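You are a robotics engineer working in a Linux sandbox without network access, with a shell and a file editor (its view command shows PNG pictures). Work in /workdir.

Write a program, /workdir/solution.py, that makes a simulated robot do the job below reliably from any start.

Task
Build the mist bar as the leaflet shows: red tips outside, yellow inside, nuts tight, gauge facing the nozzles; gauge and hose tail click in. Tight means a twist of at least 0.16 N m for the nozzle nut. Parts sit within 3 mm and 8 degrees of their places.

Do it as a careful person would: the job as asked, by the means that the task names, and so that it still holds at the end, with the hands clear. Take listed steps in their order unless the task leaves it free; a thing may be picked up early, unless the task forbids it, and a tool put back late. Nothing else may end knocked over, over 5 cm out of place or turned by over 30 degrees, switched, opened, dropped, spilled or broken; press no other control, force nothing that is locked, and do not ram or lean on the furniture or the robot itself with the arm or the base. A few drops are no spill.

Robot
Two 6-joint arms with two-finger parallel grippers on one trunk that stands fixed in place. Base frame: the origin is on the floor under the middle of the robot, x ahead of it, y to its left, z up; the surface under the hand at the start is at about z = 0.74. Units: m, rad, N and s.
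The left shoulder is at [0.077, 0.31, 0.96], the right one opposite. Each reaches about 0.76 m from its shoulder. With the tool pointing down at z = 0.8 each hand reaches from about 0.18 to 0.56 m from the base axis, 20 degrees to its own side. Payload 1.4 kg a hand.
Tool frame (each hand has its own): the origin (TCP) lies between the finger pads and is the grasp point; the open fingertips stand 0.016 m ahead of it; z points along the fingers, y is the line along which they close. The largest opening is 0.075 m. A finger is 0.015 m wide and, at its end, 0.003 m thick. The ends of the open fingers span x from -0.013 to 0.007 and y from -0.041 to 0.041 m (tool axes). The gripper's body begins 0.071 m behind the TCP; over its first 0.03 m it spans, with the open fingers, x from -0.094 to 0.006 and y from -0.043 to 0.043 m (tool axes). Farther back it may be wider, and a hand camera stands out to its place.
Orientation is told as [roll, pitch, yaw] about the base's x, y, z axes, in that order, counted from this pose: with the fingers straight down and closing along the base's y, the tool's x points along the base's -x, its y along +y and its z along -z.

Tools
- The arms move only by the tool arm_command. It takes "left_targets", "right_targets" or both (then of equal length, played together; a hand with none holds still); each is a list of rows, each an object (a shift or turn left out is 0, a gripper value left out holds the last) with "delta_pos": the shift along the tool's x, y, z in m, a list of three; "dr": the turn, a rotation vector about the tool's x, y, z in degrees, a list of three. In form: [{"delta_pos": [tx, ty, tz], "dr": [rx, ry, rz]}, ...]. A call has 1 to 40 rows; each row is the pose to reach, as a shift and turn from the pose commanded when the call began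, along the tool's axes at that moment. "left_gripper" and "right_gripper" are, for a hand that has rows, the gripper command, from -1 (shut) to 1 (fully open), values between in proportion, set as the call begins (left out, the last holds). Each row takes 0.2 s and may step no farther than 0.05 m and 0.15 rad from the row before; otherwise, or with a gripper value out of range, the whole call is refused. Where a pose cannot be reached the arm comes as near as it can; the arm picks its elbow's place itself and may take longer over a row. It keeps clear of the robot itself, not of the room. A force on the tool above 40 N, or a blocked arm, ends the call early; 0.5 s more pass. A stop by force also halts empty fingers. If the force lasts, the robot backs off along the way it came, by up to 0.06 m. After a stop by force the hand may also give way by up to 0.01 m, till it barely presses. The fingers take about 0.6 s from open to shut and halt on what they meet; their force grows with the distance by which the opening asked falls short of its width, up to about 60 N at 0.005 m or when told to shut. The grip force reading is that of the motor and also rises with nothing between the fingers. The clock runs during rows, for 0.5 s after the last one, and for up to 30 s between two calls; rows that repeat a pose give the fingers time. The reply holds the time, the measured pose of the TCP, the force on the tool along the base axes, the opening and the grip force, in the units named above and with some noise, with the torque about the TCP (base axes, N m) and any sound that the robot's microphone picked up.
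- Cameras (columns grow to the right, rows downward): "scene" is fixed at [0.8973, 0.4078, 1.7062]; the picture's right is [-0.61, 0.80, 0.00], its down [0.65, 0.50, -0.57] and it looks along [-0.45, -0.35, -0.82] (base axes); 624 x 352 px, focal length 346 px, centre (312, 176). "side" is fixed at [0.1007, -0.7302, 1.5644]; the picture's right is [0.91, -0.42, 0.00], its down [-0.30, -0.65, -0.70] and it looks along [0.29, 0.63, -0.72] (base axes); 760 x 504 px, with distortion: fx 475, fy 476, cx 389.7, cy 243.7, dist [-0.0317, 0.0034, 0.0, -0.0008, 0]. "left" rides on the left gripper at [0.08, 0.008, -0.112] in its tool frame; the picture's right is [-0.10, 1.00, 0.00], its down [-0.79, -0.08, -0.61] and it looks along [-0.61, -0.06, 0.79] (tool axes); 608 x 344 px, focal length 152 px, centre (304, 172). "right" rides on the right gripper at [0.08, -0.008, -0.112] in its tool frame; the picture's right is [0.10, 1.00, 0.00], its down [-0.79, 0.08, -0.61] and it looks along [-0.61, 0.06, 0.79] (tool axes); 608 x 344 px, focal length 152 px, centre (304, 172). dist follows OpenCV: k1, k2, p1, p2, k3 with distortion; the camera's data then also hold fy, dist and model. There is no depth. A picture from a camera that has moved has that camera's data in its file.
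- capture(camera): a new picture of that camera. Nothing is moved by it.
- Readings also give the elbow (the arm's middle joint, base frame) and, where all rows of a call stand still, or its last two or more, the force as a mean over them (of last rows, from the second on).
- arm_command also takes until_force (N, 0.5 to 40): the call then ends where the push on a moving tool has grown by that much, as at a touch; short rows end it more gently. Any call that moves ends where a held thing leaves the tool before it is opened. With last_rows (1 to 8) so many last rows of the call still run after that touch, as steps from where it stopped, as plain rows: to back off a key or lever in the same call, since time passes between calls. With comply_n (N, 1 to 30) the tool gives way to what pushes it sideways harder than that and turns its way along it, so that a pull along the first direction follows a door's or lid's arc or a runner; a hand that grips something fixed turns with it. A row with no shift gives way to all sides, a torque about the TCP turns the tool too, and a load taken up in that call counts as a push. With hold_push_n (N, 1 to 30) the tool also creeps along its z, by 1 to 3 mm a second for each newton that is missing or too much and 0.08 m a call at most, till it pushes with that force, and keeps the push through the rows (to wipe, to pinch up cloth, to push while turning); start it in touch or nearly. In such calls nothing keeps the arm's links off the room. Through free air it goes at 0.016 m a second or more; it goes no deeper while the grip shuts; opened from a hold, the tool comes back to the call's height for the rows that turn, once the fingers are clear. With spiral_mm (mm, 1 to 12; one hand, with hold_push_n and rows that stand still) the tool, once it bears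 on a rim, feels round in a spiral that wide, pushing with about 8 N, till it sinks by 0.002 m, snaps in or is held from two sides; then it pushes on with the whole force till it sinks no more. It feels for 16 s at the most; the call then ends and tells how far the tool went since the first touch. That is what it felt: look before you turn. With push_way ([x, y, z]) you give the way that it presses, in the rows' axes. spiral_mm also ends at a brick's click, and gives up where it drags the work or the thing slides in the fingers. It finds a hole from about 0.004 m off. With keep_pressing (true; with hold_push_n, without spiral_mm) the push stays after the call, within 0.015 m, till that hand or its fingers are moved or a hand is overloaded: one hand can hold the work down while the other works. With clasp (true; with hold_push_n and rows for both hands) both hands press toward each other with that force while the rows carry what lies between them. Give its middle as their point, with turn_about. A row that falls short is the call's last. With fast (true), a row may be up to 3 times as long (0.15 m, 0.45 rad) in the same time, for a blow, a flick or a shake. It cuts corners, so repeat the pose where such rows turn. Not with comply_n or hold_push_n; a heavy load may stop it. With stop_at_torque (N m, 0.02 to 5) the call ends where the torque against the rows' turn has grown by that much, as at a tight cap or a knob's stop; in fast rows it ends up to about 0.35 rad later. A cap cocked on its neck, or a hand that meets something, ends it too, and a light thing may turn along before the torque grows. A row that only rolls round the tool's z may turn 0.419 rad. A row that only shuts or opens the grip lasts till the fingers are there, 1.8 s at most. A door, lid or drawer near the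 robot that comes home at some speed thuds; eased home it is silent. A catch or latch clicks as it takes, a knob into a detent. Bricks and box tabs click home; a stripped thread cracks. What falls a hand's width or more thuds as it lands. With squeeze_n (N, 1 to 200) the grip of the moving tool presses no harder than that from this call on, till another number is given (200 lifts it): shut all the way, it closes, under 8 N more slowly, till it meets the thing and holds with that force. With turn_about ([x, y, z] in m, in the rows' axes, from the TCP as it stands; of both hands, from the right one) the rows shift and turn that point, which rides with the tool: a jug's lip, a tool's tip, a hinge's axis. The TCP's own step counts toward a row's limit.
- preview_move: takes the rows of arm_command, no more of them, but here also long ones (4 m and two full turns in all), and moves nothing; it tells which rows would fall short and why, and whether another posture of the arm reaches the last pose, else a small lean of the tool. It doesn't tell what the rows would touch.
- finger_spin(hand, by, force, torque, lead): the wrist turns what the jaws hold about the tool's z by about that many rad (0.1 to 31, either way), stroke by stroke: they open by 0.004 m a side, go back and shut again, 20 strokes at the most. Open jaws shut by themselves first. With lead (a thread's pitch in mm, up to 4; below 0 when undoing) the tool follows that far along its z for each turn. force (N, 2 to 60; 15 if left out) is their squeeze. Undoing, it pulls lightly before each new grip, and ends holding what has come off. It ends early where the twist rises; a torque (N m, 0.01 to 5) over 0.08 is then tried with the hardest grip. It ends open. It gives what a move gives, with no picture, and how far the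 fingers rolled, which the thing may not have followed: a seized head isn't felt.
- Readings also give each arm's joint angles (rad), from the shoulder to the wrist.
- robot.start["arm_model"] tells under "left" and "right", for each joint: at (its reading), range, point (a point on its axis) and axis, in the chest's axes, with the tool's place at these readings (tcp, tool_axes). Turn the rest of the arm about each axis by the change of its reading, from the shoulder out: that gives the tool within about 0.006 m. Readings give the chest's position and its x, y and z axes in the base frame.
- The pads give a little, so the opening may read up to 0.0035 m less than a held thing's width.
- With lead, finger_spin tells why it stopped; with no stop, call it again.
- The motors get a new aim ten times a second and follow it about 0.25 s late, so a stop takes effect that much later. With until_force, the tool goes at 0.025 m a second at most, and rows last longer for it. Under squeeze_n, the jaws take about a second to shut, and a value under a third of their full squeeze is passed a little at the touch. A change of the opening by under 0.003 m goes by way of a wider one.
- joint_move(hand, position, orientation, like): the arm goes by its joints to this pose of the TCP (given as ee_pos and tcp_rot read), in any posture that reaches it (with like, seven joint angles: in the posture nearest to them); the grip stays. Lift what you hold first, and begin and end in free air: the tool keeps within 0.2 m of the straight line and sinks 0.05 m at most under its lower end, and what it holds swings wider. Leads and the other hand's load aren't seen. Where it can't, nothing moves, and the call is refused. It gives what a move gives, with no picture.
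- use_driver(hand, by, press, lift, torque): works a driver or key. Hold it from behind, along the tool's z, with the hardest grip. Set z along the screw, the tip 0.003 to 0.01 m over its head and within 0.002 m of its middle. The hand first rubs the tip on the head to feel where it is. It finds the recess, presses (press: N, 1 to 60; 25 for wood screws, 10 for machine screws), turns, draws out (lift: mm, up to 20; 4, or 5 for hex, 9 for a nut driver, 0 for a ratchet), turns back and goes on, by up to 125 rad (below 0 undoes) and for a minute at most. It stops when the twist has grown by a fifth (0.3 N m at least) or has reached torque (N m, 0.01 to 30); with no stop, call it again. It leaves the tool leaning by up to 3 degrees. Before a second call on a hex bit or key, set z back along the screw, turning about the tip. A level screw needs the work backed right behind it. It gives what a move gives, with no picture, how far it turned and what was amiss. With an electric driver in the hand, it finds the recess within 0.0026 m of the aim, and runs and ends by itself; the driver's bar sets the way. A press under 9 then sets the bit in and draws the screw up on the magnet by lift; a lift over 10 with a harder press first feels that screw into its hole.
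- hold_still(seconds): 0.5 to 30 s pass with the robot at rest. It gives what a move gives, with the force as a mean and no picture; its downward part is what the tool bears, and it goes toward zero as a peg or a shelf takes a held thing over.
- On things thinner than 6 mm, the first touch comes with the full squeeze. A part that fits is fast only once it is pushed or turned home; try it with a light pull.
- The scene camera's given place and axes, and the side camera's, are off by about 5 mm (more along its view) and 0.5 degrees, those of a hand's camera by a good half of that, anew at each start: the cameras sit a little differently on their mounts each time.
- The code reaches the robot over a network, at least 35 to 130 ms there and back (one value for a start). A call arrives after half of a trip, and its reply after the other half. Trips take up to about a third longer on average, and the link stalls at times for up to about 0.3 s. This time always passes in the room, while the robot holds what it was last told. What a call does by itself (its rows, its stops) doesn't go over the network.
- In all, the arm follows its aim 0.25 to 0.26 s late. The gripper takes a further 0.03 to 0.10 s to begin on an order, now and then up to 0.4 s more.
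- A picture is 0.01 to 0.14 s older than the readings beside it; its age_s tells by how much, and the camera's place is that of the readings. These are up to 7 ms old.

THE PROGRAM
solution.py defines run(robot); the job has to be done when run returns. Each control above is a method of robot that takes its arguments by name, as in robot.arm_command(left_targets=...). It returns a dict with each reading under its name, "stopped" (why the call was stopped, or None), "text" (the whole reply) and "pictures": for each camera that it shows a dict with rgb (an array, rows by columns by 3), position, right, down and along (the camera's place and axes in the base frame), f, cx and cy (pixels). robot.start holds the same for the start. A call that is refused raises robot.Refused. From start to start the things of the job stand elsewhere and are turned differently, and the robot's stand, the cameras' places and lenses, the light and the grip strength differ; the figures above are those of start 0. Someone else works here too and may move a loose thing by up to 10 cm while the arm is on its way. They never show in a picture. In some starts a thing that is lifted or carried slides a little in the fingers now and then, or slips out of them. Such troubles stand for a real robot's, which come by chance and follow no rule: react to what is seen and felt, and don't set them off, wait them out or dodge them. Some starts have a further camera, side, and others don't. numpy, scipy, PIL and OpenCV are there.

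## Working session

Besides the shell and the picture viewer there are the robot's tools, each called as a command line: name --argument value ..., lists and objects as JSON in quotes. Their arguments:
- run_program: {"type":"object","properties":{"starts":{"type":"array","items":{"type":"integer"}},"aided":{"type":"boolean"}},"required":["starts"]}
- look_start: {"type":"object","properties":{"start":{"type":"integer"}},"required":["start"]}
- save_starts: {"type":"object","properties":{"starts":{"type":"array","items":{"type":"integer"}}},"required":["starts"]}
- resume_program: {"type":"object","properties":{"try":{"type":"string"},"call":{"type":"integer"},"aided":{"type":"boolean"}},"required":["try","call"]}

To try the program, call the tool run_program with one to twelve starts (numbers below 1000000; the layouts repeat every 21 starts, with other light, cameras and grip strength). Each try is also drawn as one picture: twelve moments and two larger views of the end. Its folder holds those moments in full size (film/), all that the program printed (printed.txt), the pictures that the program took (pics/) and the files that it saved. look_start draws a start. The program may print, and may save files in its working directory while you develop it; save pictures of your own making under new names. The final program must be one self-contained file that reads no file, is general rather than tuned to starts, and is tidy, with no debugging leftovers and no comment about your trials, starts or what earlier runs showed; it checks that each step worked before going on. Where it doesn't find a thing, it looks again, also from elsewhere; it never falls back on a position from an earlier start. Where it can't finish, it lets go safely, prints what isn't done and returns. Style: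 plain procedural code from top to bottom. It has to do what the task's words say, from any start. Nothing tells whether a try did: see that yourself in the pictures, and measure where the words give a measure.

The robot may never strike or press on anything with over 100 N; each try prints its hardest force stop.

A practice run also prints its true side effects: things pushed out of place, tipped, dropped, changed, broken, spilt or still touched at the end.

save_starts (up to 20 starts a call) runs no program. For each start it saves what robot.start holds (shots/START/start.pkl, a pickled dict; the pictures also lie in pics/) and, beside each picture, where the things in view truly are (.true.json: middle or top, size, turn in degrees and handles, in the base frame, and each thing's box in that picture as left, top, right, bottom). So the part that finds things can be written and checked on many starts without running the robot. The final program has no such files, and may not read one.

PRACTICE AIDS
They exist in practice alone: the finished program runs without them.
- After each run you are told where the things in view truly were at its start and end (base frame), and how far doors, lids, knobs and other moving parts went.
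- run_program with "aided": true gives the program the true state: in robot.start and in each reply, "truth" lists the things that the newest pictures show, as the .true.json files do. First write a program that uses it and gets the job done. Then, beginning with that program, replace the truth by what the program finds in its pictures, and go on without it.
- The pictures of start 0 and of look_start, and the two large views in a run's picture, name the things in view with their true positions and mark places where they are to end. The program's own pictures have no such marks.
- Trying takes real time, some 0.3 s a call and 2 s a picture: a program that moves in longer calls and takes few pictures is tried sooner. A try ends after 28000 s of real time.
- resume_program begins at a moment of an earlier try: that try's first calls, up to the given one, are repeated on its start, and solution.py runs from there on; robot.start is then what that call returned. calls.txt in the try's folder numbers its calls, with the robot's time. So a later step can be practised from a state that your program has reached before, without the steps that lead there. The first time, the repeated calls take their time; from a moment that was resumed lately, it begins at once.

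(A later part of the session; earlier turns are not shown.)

```bash
cd /workdir; cat src/f_survey.py src/g_plan.py
```

```text
# ---------------------------------------------------------------- finding things

CELL = .004
GRID = np.stack(np.meshgrid(np.arange(.1, 1, CELL), np.arange(-.85, .85, CELL), [TABLE]), -1)[:, :, 0]
ON_TABLE = spread(.008, .008, .001, .003, .003, .04)


def from_above(views, colours, height):
    """For each colour, the share of the views that show it at a height over each cell."""
    points, total, votes = GRID + [0, 0, height], 200., dict.fromkeys(colours, 0.)
    for view in views:
        seen = apply(inv(view.pose), points)
        uv, weight = pixels(view, seen), in_sight(view, points) * view.K[0, 0] / norm(seen)
        total = total + weight
        for colour in colours:
            votes[colour] = votes[colour] + weight * sample(view.maps[colour], uv)
    return {colour: (vote / total).astype(np.float32) for colour, vote in votes.items()}


def peaks(score, apart, least, most):
    """Cells of a map that are the best within a distance, the best first."""
    score, found = score.copy(), []
    while score.max() > least and len(found) < most:
        found.append(np.unravel_index(score.argmax(), score.shape))
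        score[norm(GRID - GRID[found[-1]]) < apart] = -np.inf
    return found


def footprints(wood, patches, yaws, least):
    """Poses at which patches (weight, x0, x1, y0, y1) of bare and covered table fit best."""
    span = np.arange(-70, 71) * CELL
    across, along = np.meshgrid(span, span)
    scores = []
    for yaw in yaws:
        x, y = across * np.cos(yaw) + along * np.sin(yaw), along * np.cos(yaw) - across * np.sin(yaw)
        masks = [(x > x0) & (x < x1) & (y > y0) & (y < y1) for _, x0, x1, y0, y1 in patches]
        kernel = sum(patch[0] * mask / mask.sum() for patch, mask in zip(patches, masks))
        scores.append(cv2.filter2D(wood, -1, kernel, borderType=cv2.BORDER_CONSTANT))
    best = np.argmax(scores, 0)
    return [frame(GRID[cell]) @ turn("z", yaws[best[cell]])
            for cell in peaks(np.max(scores, 0), .08, least, 6)]


def find_furniture(w, views):
    """Finds the table's outline, the leaflet, and the two boards with their holders."""
    wood = from_above(views, ["wood"], .004)["wood"]
    _, labels, stats, _ = cv2.connectedComponentsWithStats((wood > .6).astype(np.uint8))
    bare = labels == 1 + stats[1:, cv2.CC_STAT_AREA].argmax()
    hull = cv2.convexHull(cv2.findNonZero(bare.astype(np.uint8)))
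    top = cv2.fillConvexPoly(np.zeros(bare.shape, np.uint8), hull, 1)
    w.table = cv2.distanceTransform(top, cv2.DIST_L2, 5) * CELL     # distance from its edge

    patches = [(1, -.21, .21, -.02, 0), (-1.6, -.21, .21, 0, .03),
               (.3, -.23, -.21, 0, .02), (.3, .21, .23, 0, .02)]
    leaflets = [fit(views, LEAFLET, T, 2 * ON_TABLE, (5, 3, 2, 1.2))
                for T in footprints(wood, patches, np.radians(np.arange(-160, -20, 2.5)), .4)]
    w.leaflet = placed(max(leaflets, key=lambda f: f.score).T, LEAFLET) if leaflets else []

    w.furniture, w.boards = list(w.leaflet), []
    patches = [(-1, -.13, .13, -.13, .13)]
    for a, b in ((.13, .15), (-.15, -.13)):
        patches += [(.25, a, b, -.13, .13), (.25, -.13, .13, a, b)]
    boards = [fit(views, BOARD, T, ON_TABLE, (3, 2, 1.2))
              for T in footprints(wood, patches, np.radians(np.arange(0, 90, 3)), .3)]
    for board in sorted(boards, key=lambda b: -b.score):
        middle = board.T[:3, 3]
        if (board.score > .35 and all(distance(s, middle) > .09 for s in w.boards)
                and all(distance(s, middle + [0, 0, .17]) > .1 for s in w.leaflet)):
            options = [(fit(views, BOARD + rings, T, ON_TABLE / 9, (1,)), rings)
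                       for T in board.T @ turn("z", np.arange(4) * np.pi / 2) for rings in HOLDERS]
            board, rings = max(options, key=lambda o: (o[0].score - .2) * o[0].count)
            w.boards += placed(board.T, BOARD)
            w.furniture += placed(board.T, BOARD + rings)
    log("furniture", len(w.leaflet), len(w.boards), len(w.furniture))  #D


def surface(w, point):
    on_board = any(distance(s, np.array([*point[:2], TABLE + .004])) < 0 for s in w.boards)
    return TABLE + .008 * on_board


def underside(kind, T):
    return min(T[2, 3], corners(placed(T, KINDS[kind].body))[:, 2].min())


def resting(w, kind, point, yaw, tipped=0):
    """Pose of a part, tipped by so many degrees, that rests with its mark over a point."""
    T = turn("z", yaw) @ turn("x", np.radians(tipped)) @ up(-KINDS[kind].mark)
    return frame([*point[:2], surface(w, point) - underside(kind, T)]) @ T


def mark(part):
    return apply(part.T, [0, 0, KINDS[part.kind].mark])


def window(view, point, radius):
    """Pixels of a round patch about a point, and their distance from it in radii."""
    seen = apply(inv(view.pose), point)
    u = np.cross(seen, [0, 1, 0])
    axes = np.array([u, np.cross(seen, u)])
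    steps = np.stack(np.meshgrid(*[np.linspace(-1, 1, 41)] * 2), -1).reshape(-1, 2)
    steps = steps[norm(steps) <= 1]
    patch = seen + radius * steps @ (axes / norm(axes)[:, None])
    usable = in_sight(view, apply(view.pose, patch))
    return pixels(view, patch)[usable], norm(steps)[usable]


def colour_middle(views, colour, point):
    """Triangulates the middle of the patch of a colour that lies near a point."""
    for radius in (.026, .02, .02):
        A, b = np.eye(3) * .02, point * .02
        for view in views:
            uv, off = window(view, point, radius)
            weight = sample(view.maps[colour], uv) * (1 - off ** 4)
            if weight.sum() > 20:
                d = rays(view, weight @ uv / weight.sum())
                across = np.eye(3) - np.outer(d, d) / (d @ d)
                A, b = A + across, b + across @ view.pose[:3, 3]
        point = np.linalg.solve(A, b)
    return point


def overlap(views, kind, T, others):
    """How well the colour that a part would show at T matches the views, from 0 to 1."""
    spec, shares = KINDS[kind], []
    solids = placed(T, spec.body)
    for view in views:
        uv, _ = window(view, apply(T, [0, 0, spec.mark]), .024 if kind == "nut" else .02)
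        if len(uv):
            depth = entry(solids + others, view.pose[:3, 3], rays(view, uv))
            first = np.where(np.isfinite(depth.min(0)), depth.argmin(0), -1)
            due = np.isin(first, [i for i, s in enumerate(solids) if s.colour == spec.colour])
            shown = sample(view.maps[spec.colour], uv)
            shares.append((2 * shown[due].sum(), due.sum() + shown[due | (first < 0)].sum()))
    both, either = np.sum(shares + [(0, 30)], 0)
    return both / either


def screens(w, views, point, without=None):
    """The solids that may hide something at a point from the views."""
    sight = np.vstack([np.linspace(point, view.pose[:3, 3], 30) for view in views])
    return [s for s in obstacles(w, without) if distance(s, sight).min() < .025]


def locate(w, kind, views, point, without=None):
    """Finds how a part near a point stands, leans or lies."""
    spec, others = KINDS[kind], screens(w, views, point, without)
    point, yaws = colour_middle(views, spec.colour, point), np.arange(12) * np.pi / 6
    perched = min(distance(s, point) for s in placed(manifold_pose(w.x), MANIFOLD)) < .03
    ways = [(yaw, 0, .02, 0) for yaw in yaws[:6 if kind == "gauge" else 1]]
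    ways += [(yaw, spec.lying, .06, .04) for yaw in yaws]
    if kind != "gauge":
        ways += [(0, 180, .02, .06)] + [(yaw, 40, .3, .07) for yaw in yaws[::2]]
    results = []
    for yaw, tipped, wobble, unlikely in ways:
        T = resting(w, kind, point, yaw, tipped)
        start = up(point[2] - apply(T, [0, 0, spec.mark])[2]) @ T
        doubt = doubt_at(inv(start) @ frame(point), .005, .005, .005, wobble, wobble, .25)
        found = fit(views, spec.body, start if perched else T, doubt, (3, 1.8, 1), others, start)
        found.kind, found.overlap = kind, overlap(views, kind, found.T, others)
        afloat = underside(kind, found.T) - surface(w, point)
        afloat = min(afloat, 0) if perched else afloat
        found.merit = found.score + found.overlap - unlikely - min(.2, 1500 * afloat ** 2)
        found.upright, found.troubles = tipped == 0 and not perched, []
        results.append(found)
    return max(results, key=lambda found: found.merit)


def find_parts(w, views, wanted):
    """Finds the loose parts; wanted lists the kind of each."""
    manifold, masked = placed(manifold_pose(w.x), MANIFOLD + fitted_solids(w)), []
    for view in views:
        free = np.ones_like(view.free)
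        for solid in w.leaflet + [s for s in manifold if s.round or s.colour]:
            blot(view, free, apply(inv(view.pose), corners([solid])))
        masked.append(within(view, view.free * cv2.erode(free, np.ones((3, 3)))))
    colours, heights = sorted({KINDS[kind].colour for kind in wanted}), np.arange(.008, .06, .009)
    layers, found, w.parts = [from_above(masked, colours, h) for h in heights], [], []
    for colour in colours:
        blur, tried = 2 if colour == "black" else 1, []
        votes = np.array([cv2.GaussianBlur(layer[colour], (0, 0), blur) for layer in layers])
        for cell in peaks(votes.max(0) * (w.table > 0), .02, .08, 50):
            point = GRID[cell] + [0, 0, heights[votes.argmax(0)[cell]]]
            seen = [(view, apply(inv(view.pose), [point])) for view in masked if in_sight(view, [point])]
            seen.sort(key=lambda s: -s[0].K[0, 0] / norm(s[1][0])
                      * (.2 + sample(s[0].maps[colour], pixels(*s))[0]))
            best = [view for view, _ in seen[:4]]
            point = colour_middle(best, colour, point)
            if len(best) > 1 and len(tried) < 14 and all(norm(point - p) > .012 for p in tried):
                tried.append(point)
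                found += [locate(w, kind, best, point) for kind in sorted(set(wanted))
                          if KINDS[kind].colour == colour]
    DBG.found = found  #D
    for part in sorted(found, key=lambda p: -p.merit - (p.kind == "hose tail")):
        taken = manifold + [s for p in w.parts for s in placed(p.T, KINDS[p.kind].body)]
        if (part.merit > .7 and sum(p.kind == part.kind for p in w.parts) < wanted.count(part.kind)
                and min(distance(s, mark(part)) for s in taken) > .003
                and all(kind != part.kind or norm(mark(part) - p) > .012 for kind, p in w.mirages)):
            w.parts.append(part)


# ---------------------------------------------------------------- looking closely

WATCH = ([(swing, .27, .22, .08) for swing in (.7, .25, -.25, -.75)]
         + [(swing, .45, .19, .38) for swing in (-.7, -.3, .1, .55)])


def viewpoints(w, hand, target, heights, backs):
    """Reachable tool poses that show a point clear of the fingers, and the camera's places."""
    turned, tilt, height, back, aside = (axis.ravel() for axis in np.meshgrid(
        np.arange(-1.25, 1.3, .25), np.arange(.05, 1.1, .2), heights, backs, (-.07, 0, .07)))
    heading = bearing(hand, target) + turned
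    poses = (frame(target) @ turn("z", heading) @ pinch(np.c_[-back, aside, height], 0, tilt))
    cameras = poses @ w.arm[hand].mount
    x, y, z = apply_all(inv(cameras), target[None])[:, 0].T
    good = ((leeway(joints_for(w, hand, poses)) > .06) & (np.abs(x) < 1.1 * z)
            & (y > -.85 * z) & (y < -.25 * z))
    return poses[good], cameras[good, :3, 3]


def look_from_best(w, hand, poses, worth, search=False):
    """Takes a picture from the worthiest of the poses that has room."""
    solids, shape = obstacles(w), hand_shape(w, hand, w.arm[hand].gap)
    for some in np.array_split(poses[np.argsort(-worth)], len(poses) // 40 + 1):
        roomy = some[clearance(some, shape, solids) > .02]
        if len(roomy):
            travel(w, hand, roomy[0])
            break
    return look(w, hand, search)


def study_manifold(w, hand, count):
    """Calibrates an arm by looking at the manifold in postures that differ widely."""
    views = []
    for _ in range(count):
        target = apply(manifold_pose(w.x), [0, 0, .05])
        poses, eyes = viewpoints(w, hand, target, (.08, .13), (0, .05, .1))
        q = joints_for(w, hand, poses) * [2, 1, 1, 1, 1, .5]
        novelty = np.min([norm(q - v.q * [2, 1, 1, 1, 1, .5]) for v in views or [w.arm[hand]]], 0)
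        views.append(look_from_best(w, hand, poses, novelty - 8 * norm(eyes - target), True))
    return views


def survey(w):
    """Looks over the whole table with all cameras and finds what is on it."""
    views = []
    for hand in HANDS:
        for swing, *posture in WATCH:
            travel(w, hand, watch_pose(hand, swing + .2 * np.sin(2 * w.surveys), *posture), .01)
            views.append(look(w, hand, True))
        calibrate_fingers(w, views[-len(WATCH):])
        park(w, hand)
    views += [look(w, camera, True) for camera in w.fixed]
    w.surveys += 1
    if all(view.manifold is None for view in views):
        return
    wanted = [kind for step, (kind, _) in enumerate(STEPS) if step not in w.fitted]
    for closer in (True, False):
        for view in views:
            view.pose = camera_pose(w.x, view)
        find_furniture(w, views)
        find_parts(w, views, wanted)
        note_parts(w)  #D
        if not closer or w.calibrated and len(w.parts) == len(wanted):
            break
        for hand in HANDS[::-1]:
            views += study_manifold(w, hand, 3 if w.calibrated else 7)
        w.calibrated = True


def dial_side(views, T):
    """Positive if the gauge at T shows its dial toward its -y, negative if toward its +y."""
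    steps = np.stack(np.meshgrid(*[np.linspace(-.019, .019, 39)] * 2), -1)
    evidence = 0
    for view in views:
        eye = apply(inv(T), view.pose[:3, 3]) - [0, 0, .054]
        facing = -eye[1] / norm(eye)
        face = apply(T, steps @ [[1, 0, 0], [0, 0, 1]] + [0, -.011 * np.sign(facing), .054])
        usable = in_sight(view, face) & (norm(steps) < .017)
        if abs(facing) > .35 and usable.sum() > 500:
            light = np.log(sample(view.tones, pixels(view, apply(inv(view.pose), face)))[..., 0] + 8)
            ink = (cv2.morphologyEx(light, cv2.MORPH_BLACKHAT, np.ones((9, 9))))[usable]
            log("   dial", view.index, round(facing, 2), np.percentile(ink, [50, 90, 98]).round(3))  #D
            evidence += facing * np.clip(np.percentile(ink, 98) / .15 - 1, -1, 1)
    return evidence


def refine(w, part, views, sigma, widths):
    """Fits a part afresh near where it is believed to be; False if it is not there."""
    for view in views:
        view.pose = camera_pose(w.x, view)
    spec, others = KINDS[part.kind], screens(w, views, mark(part), part)
    wobble = .001 if part.upright else 25 * sigma
    if part.upright:
        yaw = np.arctan2(part.T[1, 0], part.T[0, 0])
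        part.T = frame(mark(part)) @ turn("z", yaw) @ up(-spec.mark)
    doubt = doubt_at(inv(part.T) @ frame(mark(part)), [sigma] * 3, wobble, wobble, 25 * sigma)
    found = fit(views, spec.body, part.T, doubt, widths, others)
    share = overlap(views[-1:], part.kind, found.T, others)
    log("   refine", part.kind, "%.2f %.2f" % (found.score, share), ((found.T - part.T)[:3, 3] * 1e3).round(1))  #D
    there = share + found.score > .5
    if there:
        part.T = found.T
    return there


def inspect(w, hand, part):
    """Measures a part from close by, from two or more sides; False if it is not there."""
    views, gauge = [], part.kind == "gauge"
    for _ in range(5):
        target = apply(part.T, [0, 0, .04]) if gauge else mark(part)
        poses, eyes = viewpoints(w, hand, target, (.045, .07, .1), (-.02, .02, .06, .11))
        reach = norm(eyes - target)
        way = (eyes - target) / reach[:, None]
        worth = -6 * np.maximum(reach, .13) + .6 * np.minimum(way[:, 2], .65)
        worth -= .1 * norm(joints_for(w, hand, poses) - w.arm[hand].q)
        worth -= (entry(obstacles(w, part), mark(part), eyes - mark(part)) < 1).any(0)
        before = np.array([view.pose[:3, 3] for view in views] or [BASE[hand] + [0, 0, .2]]) - target
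        worth += np.minimum(norm(way[:, None] - before / norm(before)[:, None]).min(1), .8 if views else .4)
        worth += gauge * np.minimum(np.abs(way @ part.T[:3, 1]), .65) * 2
        views.append(look_from_best(w, hand, poses, worth))
        for view in views:
            view.pose = camera_pose(w.x, view)
        if len(views) < 2:
            continue
        found = locate(w, part.kind, views, mark(part), part)
        log("   locate", part.kind, "%.2f %.2f %.2f" % (found.merit, found.score, found.overlap), round(np.degrees(lean(found.T))), versus(w, found))  #D
        if found.overlap > .35:
            part.T, part.upright, part.views = found.T, found.upright, views
            side = dial_side(views, part.T) if gauge else 1
            part.T = part.T @ turn("z", np.pi * (side < 0))
            if found.merit > 1.3 - .1 * len(views) and (abs(side) > .2 or len(views) == 5):
                return True
        elif len(views) > 2:
            break
    return False


# ---------------------------------------------------------------- planning grasps

TILTS = np.radians(np.r_[-65:40:5, 40:76:2, 80:101:5])
AWKWARD = (np.maximum(TILTS - .35, 0) / .55) ** 2 + (np.minimum(TILTS - .2, 0) / .7) ** 2
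JAW_PLAY = .016


def grasps(kind):
    """Tool poses in a part's frame, by side and tilt."""
    sides = np.linspace(0, 2 * np.pi, 4 if kind == "gauge" else 36, endpoint=False)
    return pinch([0, 0, KINDS[kind].hold], sides[:, None], TILTS)


def width_of(kind, grasp):
    """How wide a part is between the fingers of the tool at the pose grasp in its frame."""
    return KINDS[kind].widths[-1 if abs(grasp[0, 1]) > .7 else 0]


def off_surface(w, poses, point):
    """The poses, raised as far as keeps the fingertips off the surface under a point."""
    lowest = apply_all(poses, finger(1, 0)[:4])[..., 2].min(-1)
    return up(np.maximum(surface(w, point) + .0012 - lowest, 0)) @ poses


def effort(w, hand, poses, gap, solids):
    """A cost for each tool pose: low with room and reach to spare, inf without."""
    q, above = joints_for(w, hand, poses), up(.035) @ poses
    slack = np.minimum(leeway(q), leeway(joints_for(w, hand, above)))
    shape, cost = hand_shape(w, hand, gap, load=False), np.full(slack.shape, np.inf)
    ok = (slack > .015) & (apply_all(poses, shape[-1:, :3])[..., 0, 2] > TABLE)
    tips, body = shape[shape[:, 2] > -.01], shape[shape[:, 2] <= -.01]
    near = clearance(poses[ok], tips, solids)
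    room = clearance(np.stack([poses[ok], above[ok]]), body, solids).min(0)
    cost[ok] = np.where((room > 0) & (near > -.003), 3 * np.exp(-near / .002) + 3 * np.exp(-room / .005)
                        + 2 * np.exp(-slack[ok] / .15) + .2 * (q[ok][:, 4:] ** 2).sum(1), np.inf)
    return cost


def efforts(w, part, T):
    """The cost of each grasp of a part at the pose T, by hand, side and tilt."""
    solids, widths, poses = obstacles(w, part), KINDS[part.kind].widths, T @ grasps(part.kind)
    lifted = off_surface(w, poses, apply(T, [0, 0, KINDS[part.kind].hold]))
    extra = 400 * (lifted - poses)[..., 2, 3] + 20 * poses[..., 2, 1] ** 2
    cost = np.full((2,) + extra.shape, np.inf)
    for (i, hand), (k, width) in itertools.product(enumerate(HANDS), enumerate(widths)):
        some = (extra < 5) & (np.arange(len(poses)) % len(widths) == k)[:, None]
        cost[i, some] = extra[some] + effort(w, hand, lifted[some], width + JAW_PLAY, solids)
    return cost


def free_spots(w, part):
    """Open places on the table or a board, handy for one arm or for both."""
    room, points = w.table, GRID + [0, 0, .012]
    for solid in obstacles(w, part):
        if any(np.allclose(solid.T, board.T) for board in w.boards):
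            edge = (np.abs(apply(inv(solid.T), points)) - solid.half)[..., :2].max(-1)
            room = np.minimum(room, 2 * np.abs(edge))
        else:
            room = np.minimum(room, distance(solid, points) * (1.6 if solid.T[2, 3] < TABLE + .015
                                                               and not solid.colour else 1))
    room = np.where(room > .045, np.minimum(room, .08), -np.inf)
    left, right = (norm((GRID - BASE[hand])[..., :2]) for hand in HANDS)
    return [GRID[cell] for reach, count in ((left, 2), (right, 2), (np.maximum(left, right), 4))
            for cell in peaks(room - .3 * np.abs(reach - .4) - .03 * norm(GRID - mark(part)), .07, -1, count)]


def route(w, part, seat):
    """The first leg of the easiest way to a seat: a hand, its grasp, and a stopover if any."""
    first = efforts(w, part, part.T)
    for hand, T in part.troubles:
        unlike = norm(((part.T @ grasps(part.kind))[..., :3, :3] - T[:3, :3]).reshape(*first.shape[1:], 9))
        first[HANDS.index(hand)] += 1.5 * np.exp(-(unlike / .5) ** 2)
    if not np.isfinite(first).any():
        return None
    stops, tables = [part.T, None], [first, efforts(w, part, manifold_pose(w.x) @ seat) + AWKWARD]
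    gauge, yaws = part.kind == "gauge", np.arange(12) * np.pi / 6
    standing = [(yaw, 0) for yaw in (yaws if gauge else [0])]
    toll = 7 if gauge else 4
    for ways, enough in (([], toll + 2), (standing, 2 * toll + 7),
                         ([(yaw, KINDS[part.kind].lying) for yaw in yaws], np.inf)):
        for spot, way in itertools.product(free_spots(w, part) if ways else [], ways):
            stops.append(resting(w, part.kind, spot, *way))
            tables.append(efforts(w, part, stops[-1]) + toll / 2)
        costs = np.array([t if gauge else t.min(1, keepdims=True) for t in tables])
        legs = np.array([(c + costs).min((1, 2, 3)) for c in costs])
        rest = np.where(np.arange(len(stops)) == 1, 0, np.inf)
        for _ in range(3):
            rest[2:] = (legs + rest).min(1)[2:]
        if (legs[0] + rest).min() < enough:
            stop = np.argmin(legs[0] + rest)
            i, side, tilt = np.unravel_index(np.argmin(first + costs[stop]), first.shape)
            log("   route", part.kind, HANDS[i], "tilt", round(np.degrees(TILTS[tilt])), "cost %.1f %.1f" % (first[i, side, tilt], (legs[0] + rest).min()), "" if stop == 1 else ("VIA", stops[stop][:3, 3].round(3), round(np.degrees(lean(stops[stop])))))  #D
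            return Record(hand=HANDS[i], grasp=grasps(part.kind)[side, tilt], stop=stops[stop])
    return None
```

```bash
cd /workdir; cat src/h_hand.py src/y_run.py src/z_debug.py; cat tools/build.py tools/sub.py tools/g tools/pv.py
```

```text
# ---------------------------------------------------------------- handling parts

SQUEEZE = 50


def in_fingers(kind, grasp):
    """Where a part comes to sit when the fingers shut on it: centred, and square to them."""
    hold, across = KINDS[kind].hold, grasp[1, :3]
    square = grasp[:3, :3] @ (np.round(across) if kind == "gauge" else across * [1, 1, 0])
    turned = Rotation.from_rotvec(np.cross(square / norm(square), [0, 1, 0])).as_matrix()
    return frame(apply(grasp, [0, 0, hold]) * [1, 0, 1], turned @ grasp[:3, :3]) @ up(-hold)


def headroom(part, T):
    """How far the tool must rise from the pose T for its fingertips to clear a part."""
    top = corners(placed(part.T, KINDS[part.kind].body))[:, 2].max()
    return top + .008 - apply(T, finger(1, 0)[:4])[:, 2].min()


def let_go(w, hand, height=.035):
    arm = w.arm[hand]
    command(w, hand, list(np.linspace(arm.aim, arm.q, 4)[1:]))
    grip(w, hand, min(arm.gap + JAW_PLAY, .075))
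    arm.part, arm.load = None, 0
    rise(w, hand, height, step=.006)


def take(w, hand, part, grasp):
    """Brings the fingers round a part by sight, and grips it; False if that fails."""
    arm, width = w.arm[hand], width_of(part.kind, grasp)
    goal = off_surface(w, part.T @ grasp, mark(part))
    hover = headroom(part, goal)
    travel(w, hand, up(hover) @ goal, width + JAW_PLAY)
    view = look(w, hand)
    there = refine(w, part, part.views + [view], .004, (3, 1.8, 1))
    for attempt in range(6):
        there = there and refine(w, part, [view], .0007, (2.5, 1.5, .8))
        goal = off_surface(w, part.T @ grasp, mark(part))
        miss = (goal - tool(w, hand))[:3, 3]
        log("   take", attempt, (miss * 1e3).round(1), versus(w, part))  #D
        if not there or norm(miss * [.5, .5, 1]) < .001 + .00015 * attempt or attempt == 5:
            break
        follow(w, hand, vertical(w, hand, goal, -miss[2], 0, .004), exact=True)
        view = look(w, hand)
    part.grasp = part.taken = in_fingers(part.kind, inv(tool(w, hand)) @ part.T)
    for squeeze in (6, SQUEEZE):
        there = there and abs(grip(w, hand, 0, 5, squeeze_n=squeeze) - width) < .0025
        log("   gap", arm.gap, w.reply[hand + "_finger_force"], (apply(inv(part.taken), [0, 0, PINCH]) * 1e3).round(1))  #D
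    if there:
        arm.part, part.gap = part, arm.gap
    else:
        grip(w, hand, width + JAW_PLAY)
        rise(w, hand, hover)
    return there


def regard(w, hand, search=False):
    """Takes a picture and measures how the held part sits in it; None if the part is gone."""
    arm, part = w.arm[hand], w.arm[hand].part
    if arm.gap < part.gap / 2:
        return None
    spec, view = KINDS[part.kind], look(w, hand, search)
    views, T = [within(view, view.bare)], tool(w, hand)
    others, pads = screens(w, views, apply(T, [0, 0, .03])), inv(part.taken) @ up(PINCH)
    firm, slid = (fit(views, spec.body, T @ part.taken, doubt_at(pads, move, .0005, move, .01, swing, .01),
                      (3, 1.8, 1, .7), others, T @ start)
                  for move, swing, start in ((.0006, .012, part.taken), (.002, .15, part.grasp)))
    part.T = slid.T if slid.score > firm.score + .06 else firm.T
    part.grasp = inv(T) @ part.T
    log("   held %.2f %.2f %.2f" % (firm.score, slid.score, overlap(views, part.kind, part.T, others)), *[(unshift(up(-PINCH) @ inv(T) @ f.T @ pads) * 1e3).round(1)[[0, 1, 2, 4]] for f in (firm, slid)], arm.gap, versus(w, part))  #D
    return view


def bring(w, hand, T, height):
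    """Carries the held part to a height over the pose T; returns the turn that it is given."""
    arm, part = w.arm[hand], w.arm[hand].part
    spins = turn("z", np.arange(1 if part.kind == "gauge" else 72) * np.pi / 36)
    poses = T @ spins @ inv(part.grasp)
    cost = effort(w, hand, off_surface(w, poses, T[:3, 3]), part.gap + JAW_PLAY, obstacles(w))
    best = np.argmin(cost + 20 * poses[:, 2, 1] ** 2)
    log("   bring cost %.1f" % cost[best])  #D
    for _ in range(3 if np.isfinite(cost[best]) else 0):
        if arm.gap > part.gap / 2 and travel(w, hand, up(height) @ poses[best]):
            return spins[best]
    return None


def lower(w, hand, depth):
    """Lowers the tool by about depth, until what it holds rests on something."""
    T, start = up(-depth) @ tool(w, hand), depth
    for end in np.arange(-.002, -.012, -.002):
        moved = follow(w, hand, vertical(w, hand, T, start, end, .0025))
        start = tool(w, hand)[2, 3] - T[2, 3]
        log("   lower", round(end * 1e3, 1), round(start * 1e3, 1))  #D
        if not moved or start > end + .002:
            break


def push(w, hand, force, step=.001):
    """Bears straight down on the held part, so that it may slide; returns how far it sank."""
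    arm, T = w.arm[hand], tool(w, hand)
    wrench = -force * np.r_[T[2, :3], np.cross(arm.part.grasp[:3, 3], T[2, :3])]
    arm.load = arm.aim - arm.q
    follow(w, hand, vertical(w, hand, T, 0, -step, .002), exact=True,
           load=jacobian(hand, arm.q).T @ wrench / STIFFNESS)
    log("     push", force, ((tool(w, hand) - T)[:3, 3] * 1e3).round(1), w.heard)  #D
    return (T - tool(w, hand))[2, 3]


def foot_over(w, hand, seat):
    """Where the held part's foot is seen, from its seat; None if either does not show."""
    view = regard(w, hand, True)
    if view is None or view.manifold is None:
        return None
    return (w.arm[hand].part.T - view.manifold @ seat)[:3, 3]


def set_down(w, hand, stop):
    """Puts the held part down at the pose stop; False if it cannot be brought there."""
    part = w.arm[hand].part
    if bring(w, hand, stop, .015) is None or regard(w, hand) is None:
        return False
    spin = bring(w, hand, stop, .015)
    if spin is None:
        return False
    lower(w, hand, .015)
    part.T, part.upright = stop @ spin, lean(stop) < .1
    let_go(w, hand)
    w.parts.append(part)
    log("   set down", versus(w, part))  #D
    return True


def feel_in(w, hand, seat):
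    """Dips the held part at its port till it enters; False if it does not.

    One camera leaves the part's place uncertain along the line of sight.  A cloud of
    possible errors is weighed by how deep each dip went, and tells where to dip next."""
    arm, part, random = w.arm[hand], w.arm[hand].part, np.random.default_rng(0)
    spec, sight = KINDS[part.kind], tool(w, hand)[:3, :3] @ (part.grasp - arm.mount)[:3, 3]
    errors = (np.outer(random.standard_t(4, 1500), .0012 * sight / norm(sight))
              + .0004 * random.standard_t(4, (1500, 3)))
    close = np.exp(-(norm(errors[:, None, :2] - errors[:, :2]) / spec.play) ** 2)
    weights, drift, top = np.ones(len(errors)), np.zeros(3), max(spec.rims) + .003
    foot = foot_over(w, hand, seat)
    for dip in range(30):
        if foot is None or arm.adrift:
            break
        aim = -errors[np.argmax(close @ weights)] * [1, 1, 0]
        T = frame(aim - drift + [0, 0, top]) @ manifold_pose(w.x) @ seat @ inv(part.grasp)
        clear = vertical(w, hand, tool(w, hand), 0, max(top + .005 - foot[2], 0), .005)
        follow(w, hand, clear + run_up(w, hand, T), exact=True)
        foot = foot_over(w, hand, seat)
        if foot is None:
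            break
        drift += .4 * (foot - aim - [0, 0, top])
        log("   dip", dip, "aim", (aim[:2] * 1e3).round(1), "foot", (foot * 1e3).round(1), seated(w, part.kind, seat))  #D
        if norm((foot - aim)[:2]) > 1.3 * spec.play:
            continue
        follow(w, hand, vertical(w, hand, tool(w, hand), 0, min(spec.rims) - .001 - foot[2], .002))
        for force in (2, 3, 4):
            push(w, hand, force)
        foot = foot_over(w, hand, seat)
        if foot is None:
            break
        fits = .02 + .96 / (1 + (norm((foot + errors)[:, :2]) / spec.play) ** 6)
        depth = min(spec.rims) - foot[2] - errors[:, 2]
        sunk = 1 / (1 + np.exp(np.minimum((.0028 - depth) / .0004, 50)))
        inside, outside = weights * fits * sunk, weights * (1 - .8 * fits) * (1 - sunk)
        weights = (inside + outside) / (inside + outside).sum()
        log("       foot", (foot * 1e3).round(1), "in %.2f" % (inside.sum() / (inside + outside).sum()), seated(w, part.kind, seat))  #D
        if inside.sum() > 2 * outside.sum():
            return True
    rise(w, hand, .03)
    return False


def press_home(w, hand):
    """Pushes the held part down, harder and harder, until it clicks."""
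    force = 3
    for _ in range(20):
        if "snap" in w.heard or force > 20 or w.arm[hand].adrift:
            break
        if push(w, hand, force) < .001:
            force += 3
    return "snap" in w.heard


def is_seated(w, hand, part, seat):
    """Checks by sight that a part rests in its port."""
    spec, view = KINDS[part.kind], look(w, hand, True)
    port = (manifold_pose(w.x) if view.manifold is None else view.manifold) @ seat @ up(spec.rest)
    others = screens(w, [view], port[:3, 3])
    found = fit([view], spec.body, port, spread(.001, .001, .003, .04, .04, .1), (2.5, 1.5, .8), others)
    off, share = unshift(inv(port) @ found.T), overlap([view], part.kind, found.T, others)
    log("   seated? %.2f %.2f" % (found.score, share), (off * 1e3).round(1), seated(w, part.kind, seat))  #D
    part.T = found.T
    return share > .4 and norm(off[:3]) < .003 and norm(off[3:5]) < .12


def widest_stroke(w, seat):
    """The hand and the tool poses for the longest clockwise stroke at a nut."""
    point, best = apply(manifold_pose(w.x) @ seat, [0, 0, .016]), (-np.inf, None, None)
    solids = [s for s in obstacles(w) if norm((s.T[:3, 3] - point)[:2]) > .002]
    for hand, tilt in itertools.product(HANDS, np.radians(np.arange(10, 61, 5))):
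        poses = pinch(point, bearing(hand, point) - np.radians(np.arange(-66, 67, 6)), tilt)
        good = effort(w, hand, poses, .028 + JAW_PLAY, solids) < 3.2
        for usable, group in itertools.groupby(range(len(poses)), good.__getitem__):
            arc = poses[list(group)]
            worth = len(arc) - 8 * abs(tilt - .35) - norm(point - BASE[hand])
            if usable and worth > best[0]:
                best = worth, hand, arc
    log("   stroke", best[1], len(best[2]), round(180 - np.degrees(lean(best[2][0]))))  #D
    return best[1:]


def tighten(w, seat):
    """Screws a nut down stroke by stroke, until it twice withstands a firm twist."""
    turned, stalls, wide = 0, 0, .028 + JAW_PLAY
    for _ in range(12):
        hand, arc = widest_stroke(w, seat)
        arm, planned = w.arm[hand], manifold_pose(w.x)
        travel(w, hand, up(.03) @ arc[0], wide)
        if look(w, hand, True).manifold is None or np.abs(manifold_pose(w.x) - planned).max() > .01:
            study_manifold(w, hand, 1)
            continue
        arc = manifold_pose(w.x) @ inv(planned) @ arc
        follow(w, hand, vertical(w, hand, arc[0], .03, 0, .005))
        for _ in range(5):
            path = within_limits(w, hand, up(.003 - min(turned, 19) * .00024) @ arc)
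            before = tool(w, hand)
            free = follow(w, hand, path[:1] * 3 + path, 0, squeeze_n=35, stop_at_torque=.3)
            turned -= unshift(tool(w, hand) @ inv(before))[5]
            log("   turned", round(np.degrees(turned)), arm.gap, w.reply[hand + "_torque"], w.reply[hand + "_ft_force"], w.heard)  #D
            if not free:
                break
            follow(w, hand, path[-1:] * 2 + path[::-1], wide)
        let_go(w, hand)
        look(w, hand); log("   nut", seated(w, "nut", seat))  #D
        stalls = 0 if free else stalls + 1
        if stalls > 1 and turned > 17:
            return True
    return False


# ---------------------------------------------------------------- the job

def begin(robot):
    """The program's picture of the world, before it has looked round."""
    w = Record(robot=robot, x=np.zeros(51), furniture=[], parts=[], mirages=[], fitted={},
               busy=None, heard="", surveys=0, calibrated=False,
               P=spread(ARM_DOUBT, ARM_DOUBT, CAMERA_DOUBT, CAMERA_DOUBT, PLACE_DOUBT),
               fixed=[c for c in ("scene", "side") if c in robot.start["pictures"]],
               arm={hand: Record(trail=np.array([-FRICTION, FRICTION]), part=None, adrift=True, load=0)
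                    for hand in HANDS})
    w.x[SLOT["manifold"]] = -5                      # out of the way until it has been seen
    read(w, robot.start)
    for hand, arm in w.arm.items():
        arm.aim = arm.q
        arm.mount = inv(arm.told) @ develop(hand, robot.start["pictures"][hand]).told
    return w


def next_part(w, step):
    """The loose part that goes to a step's seat: left parts go to left seats."""
    kind = STEPS[step][0]
    seats = sorted((s for s in range(len(STEPS)) if STEPS[s][0] == kind and s not in w.fitted),
                   key=lambda s: (manifold_pose(w.x) @ STEPS[s][1])[1, 3])
    parts = sorted((p for p in w.parts if p.kind == kind), key=lambda p: mark(p)[1])
    return parts[min(seats.index(step), len(parts) - 1)] if parts else None


def pick_up(w, part, seat):
    """Inspects a part, plans its way to a seat and lifts it; returns the plan, or None."""
    seen_by = []
    while True:
        plan = route(w, part, seat)
        hand = plan.hand if plan else min(HANDS, key=lambda h: norm(mark(part) - BASE[h]))
        if seen_by[-1:] == [hand] or len(seen_by) > 2:
            break
        seen_by.append(hand)
        if not inspect(w, hand, part):
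            w.mirages.append((part.kind, mark(part)))
            survey(w)
            return None
    if plan is None:
        return None
    if not take(w, hand, part, plan.grasp):
        part.troubles.append((hand, part.T @ plan.grasp))
        return None
    w.parts = [p for p in w.parts if p is not part]
    rise(w, hand, .04, step=.007)
    return plan


def fit_part(w, step):
    """Makes one try at a step of the leaflet, or brings its part a leg nearer."""
    (kind, seat), part = STEPS[step], next_part(w, step)
    log("STEP", step, kind, "call", DBG.n); checkpoint(w)  #D
    if part is None:
        survey(w)
        return
    plan = pick_up(w, part, seat)
    if plan is None:
        return
    hand = plan.hand
    if plan.stop is not None and set_down(w, hand, plan.stop):
        return
    home, w.heard = part.T, ""
    spin = bring(w, hand, manifold_pose(w.x) @ seat, max(KINDS[kind].rims) + .02)
    if spin is None or not feel_in(w, hand, seat @ spin):
        if not set_down(w, hand, home):
            let_go(w, hand)
            survey(w)
        return
    if kind in ("hose tail", "gauge"):
        press_home(w, hand)
    let_go(w, hand)
    if not is_seated(w, hand, part, seat): log("NOT SEATED")  #D
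    w.fitted[step] = kind, seat
    if kind == "nut":
        tighten(w, seat)


def run(robot):
    robot = Spy(robot)  #D
    w, tries = begin(robot), [0] * len(STEPS)
    try:
        for hand in HANDS:
            park(w, hand)
        while len(w.fitted) < len(STEPS):
            step = min(set(range(len(STEPS))) - set(w.fitted))
            tries[step] += 1
            if tries[step] > 5:
                break
            fit_part(w, step)
        for hand in HANDS:
            park(w, hand)
    except Exception: traceback.print_exc(file=sys.stdout)  #D
    print(len(w.fitted), tries); dump()  #D


# ======================================================== debugging only
import pickle, time, traceback, sys
np.set_printoptions(precision=4, suppress=True, linewidth=200)
DBG = Record(views=[], calls=[], follows=[], truth=[], clock=0., t0=time.time(), out=None, quiet=False, name='', tl=[], n=0, points={})
TRUE_NAMES = {'nozzle strainer': 'strainer', 'red spray tip': 'red tip', 'yellow spray tip': 'yellow tip', 'nozzle nut': 'nut', 'hose tail': 'hose tail', 'pressure gauge': 'gauge'}
HALF = {'strainer': .0155, 'red tip': .009, 'yellow tip': .009, 'nut': .011, 'hose tail': .028, 'gauge': .0395}

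def log(*a):
    if DBG.quiet: return
    print('%4.0f' % DBG.clock, *a, file=DBG.out or sys.stdout, flush=True)

class Spy:
    def __init__(s, robot):
        s.robot = robot; s.start = robot.start; s.Refused = robot.Refused
        if s.start.get('clock', 1) > 0:
            s.start = dict(robot.hold_still(seconds=.5)); s.start['pictures'] = {h: robot.capture(camera=h)['pictures'][h] for h in HANDS}
        DBG.truth = robot.start.get('truth') or []; DBG.out = open('out.txt', 'w'); DBG.t0 = time.time()
    def __getattr__(s, name):
        def call(**k):
            DBG.n += 1
            r = getattr(s.robot, name)(**k)
            DBG.truth = r.get('truth') or DBG.truth; DBG.clock = r.get('clock', DBG.clock)
            return r
        return call

def note_call(w, hand, options):
    r = w.reply
    ex = {k: v for k, v in r.items() if not k.startswith(('left_', 'right_', 'chest', 'text', 'truth', 'pictures', 'clock', 'stop')) and 'allow a turn' not in k}
    if ex or r['stopped']: log('   !', hand, r['stopped'], ex, r[hand + '_ft_force'])
    DBG.calls.append(dict(hand=hand, aim=w.arm[hand].aim, q=w.arm[hand].q, clock=r['clock'], F=r[hand + '_ft_force'], M=r[hand + '_torque'], gap=w.arm[hand].gap))

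def note_follow(w, hand, path, lead, way, learn):
    DBG.follows.append(dict(hand=hand, path=np.array(path), lead=lead, way=way, learn=learn, q=w.arm[hand].q, clock=DBG.clock))

def note_view(w, view):
    view.index = len(DBG.views)
    d = {k: v for k, v in vars(view).items() if k not in ('rgb', 'tones', 'maps', 'free', 'bare')}
    d.update(png=cv2.imencode('.png', view.rgb)[1], free=np.packbits(view.free > .5), bare=np.packbits(view.bare > .5), truth=DBG.truth, clock=DBG.clock, x=w.x.copy(), P=w.P.astype(np.float32), name=sys._getframe(2).f_code.co_name, fitted=dict(w.fitted), parts=[(p.kind, p.T) for p in w.parts], furniture=w.furniture)
    if view.camera in HANDS:
        a = w.arm[view.camera]; d.update(aim=a.aim, gap=a.gap, held=(a.part.kind, a.part.grasp) if a.part else None)
    DBG.views.append(d)

def checkpoint(w):
    d = {k: v for k, v in vars(w).items() if k not in ('robot', 'reply')}
    d['parts'] = [Record(**{k: v for k, v in vars(p).items() if k != 'views'}) for p in w.parts]
    DBG.points[DBG.n] = pickle.dumps(d)

def restore(w):
    import os
    if w.robot.start.get('clock', 1) > 0:
        run, n = open('/workdir/dev/resume.txt').read().split()
        vars(w).update(pickle.loads(pickle.load(open('/workdir/runs/%s/dbg.pkl' % run, 'rb'))['points'][int(n)]))
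        return True

def dump():
    pickle.dump(dict(views=DBG.views, calls=DBG.calls, follows=DBG.follows, points=DBG.points), open('dbg.pkl', 'wb'))
    print('sim %.0f s, real %.0f s, cpu %.0f s, %d views, %d calls' % (DBG.clock, time.time() - DBG.t0, time.process_time(), len(DBG.views), len(DBG.calls)))

def true_near(w, kind, point):
    m = [t for t in DBG.truth if 'manif' in t['name']]
    if m: DBG.man = m[0]
    m = getattr(DBG, 'man', None)
    T = [t for t in DBG.truth if TRUE_NAMES.get(t['name']) == kind]
    if not m or not T: return None
    off = np.r_[w.x[48:50] - m['centre'][:2], 0]
    t = min(T, key=lambda t: norm(t['centre'] + off - point))
    return dict(t, c=t['centre'] + off, rel=apply(inv(manifold_pose(w.x)), t['centre'] + off), m=m)

def versus(w, part, T=None):
    c = apply(part.T if T is None else T, [0, 0, HALF[part.kind]]); t = true_near(w, part.kind, c)
    return 'err %s tilt %s yaw %s' % (((c - t['c']) * 1e3).round(1), t['tilt'], t['yaw']) if t else ''

def seated(w, kind, seat):
    c = apply(seat, [0, 0, HALF[kind]]); t = true_near(w, kind, apply(manifold_pose(w.x), c))
    return 'TRUE %s tilt %s yaw %s man %s %s' % (((t['rel'] - c) * 1e3).round(1), t['tilt'], t['yaw'], t['m']['centre'][:2], t['m']['yaw']) if t else ''

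def note_parts(w):
    log('parts', len(w.parts), ' '.join('%s%.1f@%.3f,%.3f/%d' % (p.kind[0], p.merit, *mark(p)[:2], np.degrees(lean(p.T))) for p in w.parts))
import glob,sys,re
def source(debug=True):
    s=''.join(open(f).read() for f in sorted(glob.glob('/workdir/src/[a-y]_*.py')))
    if not debug: s=''.join(l for l in s.splitlines(True) if not l.rstrip().endswith('#D'))
    return s.rstrip()+'\n'
if __name__=='__main__':
    mode=sys.argv[1] if len(sys.argv)>1 else 'lib'
    dbg=open('/workdir/src/z_debug.py').read()
    open('/workdir/dev/S.py','w').write(source()+dbg)
    if mode=='final': open('/workdir/solution.py','w').write(source(False))
    elif mode!='lib': open('/workdir/solution.py','w').write(source()+dbg+(open(mode).read() if mode!='debug' else ''))
import glob,re
def sub(a,b,n=1):
    F=[f for f in glob.glob('/workdir/src/*.py') if a in open(f).read()]
    if not(len(F)==1 and open(F[0]).read().count(a)==n): print('SUB FAILED',F,a[:100]);return
    s=open(F[0]).read();open(F[0],'w').write(s.replace(a,b))
def _pat(name): return re.compile(r'^def %s\(.*?(?=\n\n\n\S|\n*\Z)'%name,re.S|re.M)
def redef(text,after=None):
    """replace top-level functions by name; new ones go after the one before"""
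    for body in re.split(r'\n(?=def )','\n'+text.strip('\n'))[1:]:
        name=re.match(r'def (\w+)',body)[1];body=body.rstrip('\n')
        for n in (name,after):
            F=[f for f in glob.glob('/workdir/src/*.py') if _pat(n).search(open(f).read())]
            if F:
                s=open(F[0]).read();open(F[0],'w').write(_pat(n).sub(lambda m:body if n==name else m[0]+'\n\n\n'+body,s,1));break
        else: print('REDEF FAILED',name)
        after=name
def drop(name):
    for f in glob.glob('/workdir/src/*.py'):
        s=open(f).read();m=_pat(name).search(s)
        if m: open(f,'w').write(s[:m.start()]+s[m.end():].lstrip('\n'))
#!/bin/bash
# g RUN t0 t1 pattern
awk -v a=$2 -v b=$3 '$1>=a && $1<=b' /workdir/runs/$1/out.txt | grep -E "${4:-.}" | grep -v -E "${5:- cal }" | sed 's/  */ /g; s/\[ /[/g; s/ \]/]/g; s/ man \[.*//' | cut -c1-${W:-150}
# pv.py RUN t0 t1 [names] : crops round the pinch point
from lib import *
run,t0,t1=sys.argv[1],float(sys.argv[2]),float(sys.argv[3]);names=sys.argv[4].split(',') if len(sys.argv)>4 else None
D=load(run);ims=[];V=D['views'];R=int(os.environ.get('R',42));size=int(os.environ.get('SIZE',250))
for i,d in enumerate(V):
    if not t0<=d['clock']<=t1 or names and d['name'] not in names or d['camera'] not in HANDS: continue
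    v=thaw(d);T=tool_pose(v.x,v.camera,v.q);u=pixels(v,apply(inv(v.pose)@T,[0,0,PINCH])).astype(int)
    box=(max(0,u[0]-R),max(0,u[1]-R),min(608,u[0]+R),min(344,u[1]+R))
    h=V[i+1]['held'] if i+1<len(V) and d['held'] and V[i+1].get('held') else d['held']
    ims.append(draw(v,placed(T@h[1],KINDS[h[0]].body) if h else MANIFOLD[:1],size,dots=bool(h) and 'NODOT' not in os.environ,text='%d %d %s'%(i,d['clock'],d['name'][:6]),box=box))
import shutil
if os.path.exists('v/a.png'): os.remove('v/a.png')
print(len(ims));mont(ims[::int(os.environ.get('EVERY',1))][:24],'v/a.png',int(os.environ.get('COLS',6)))
```

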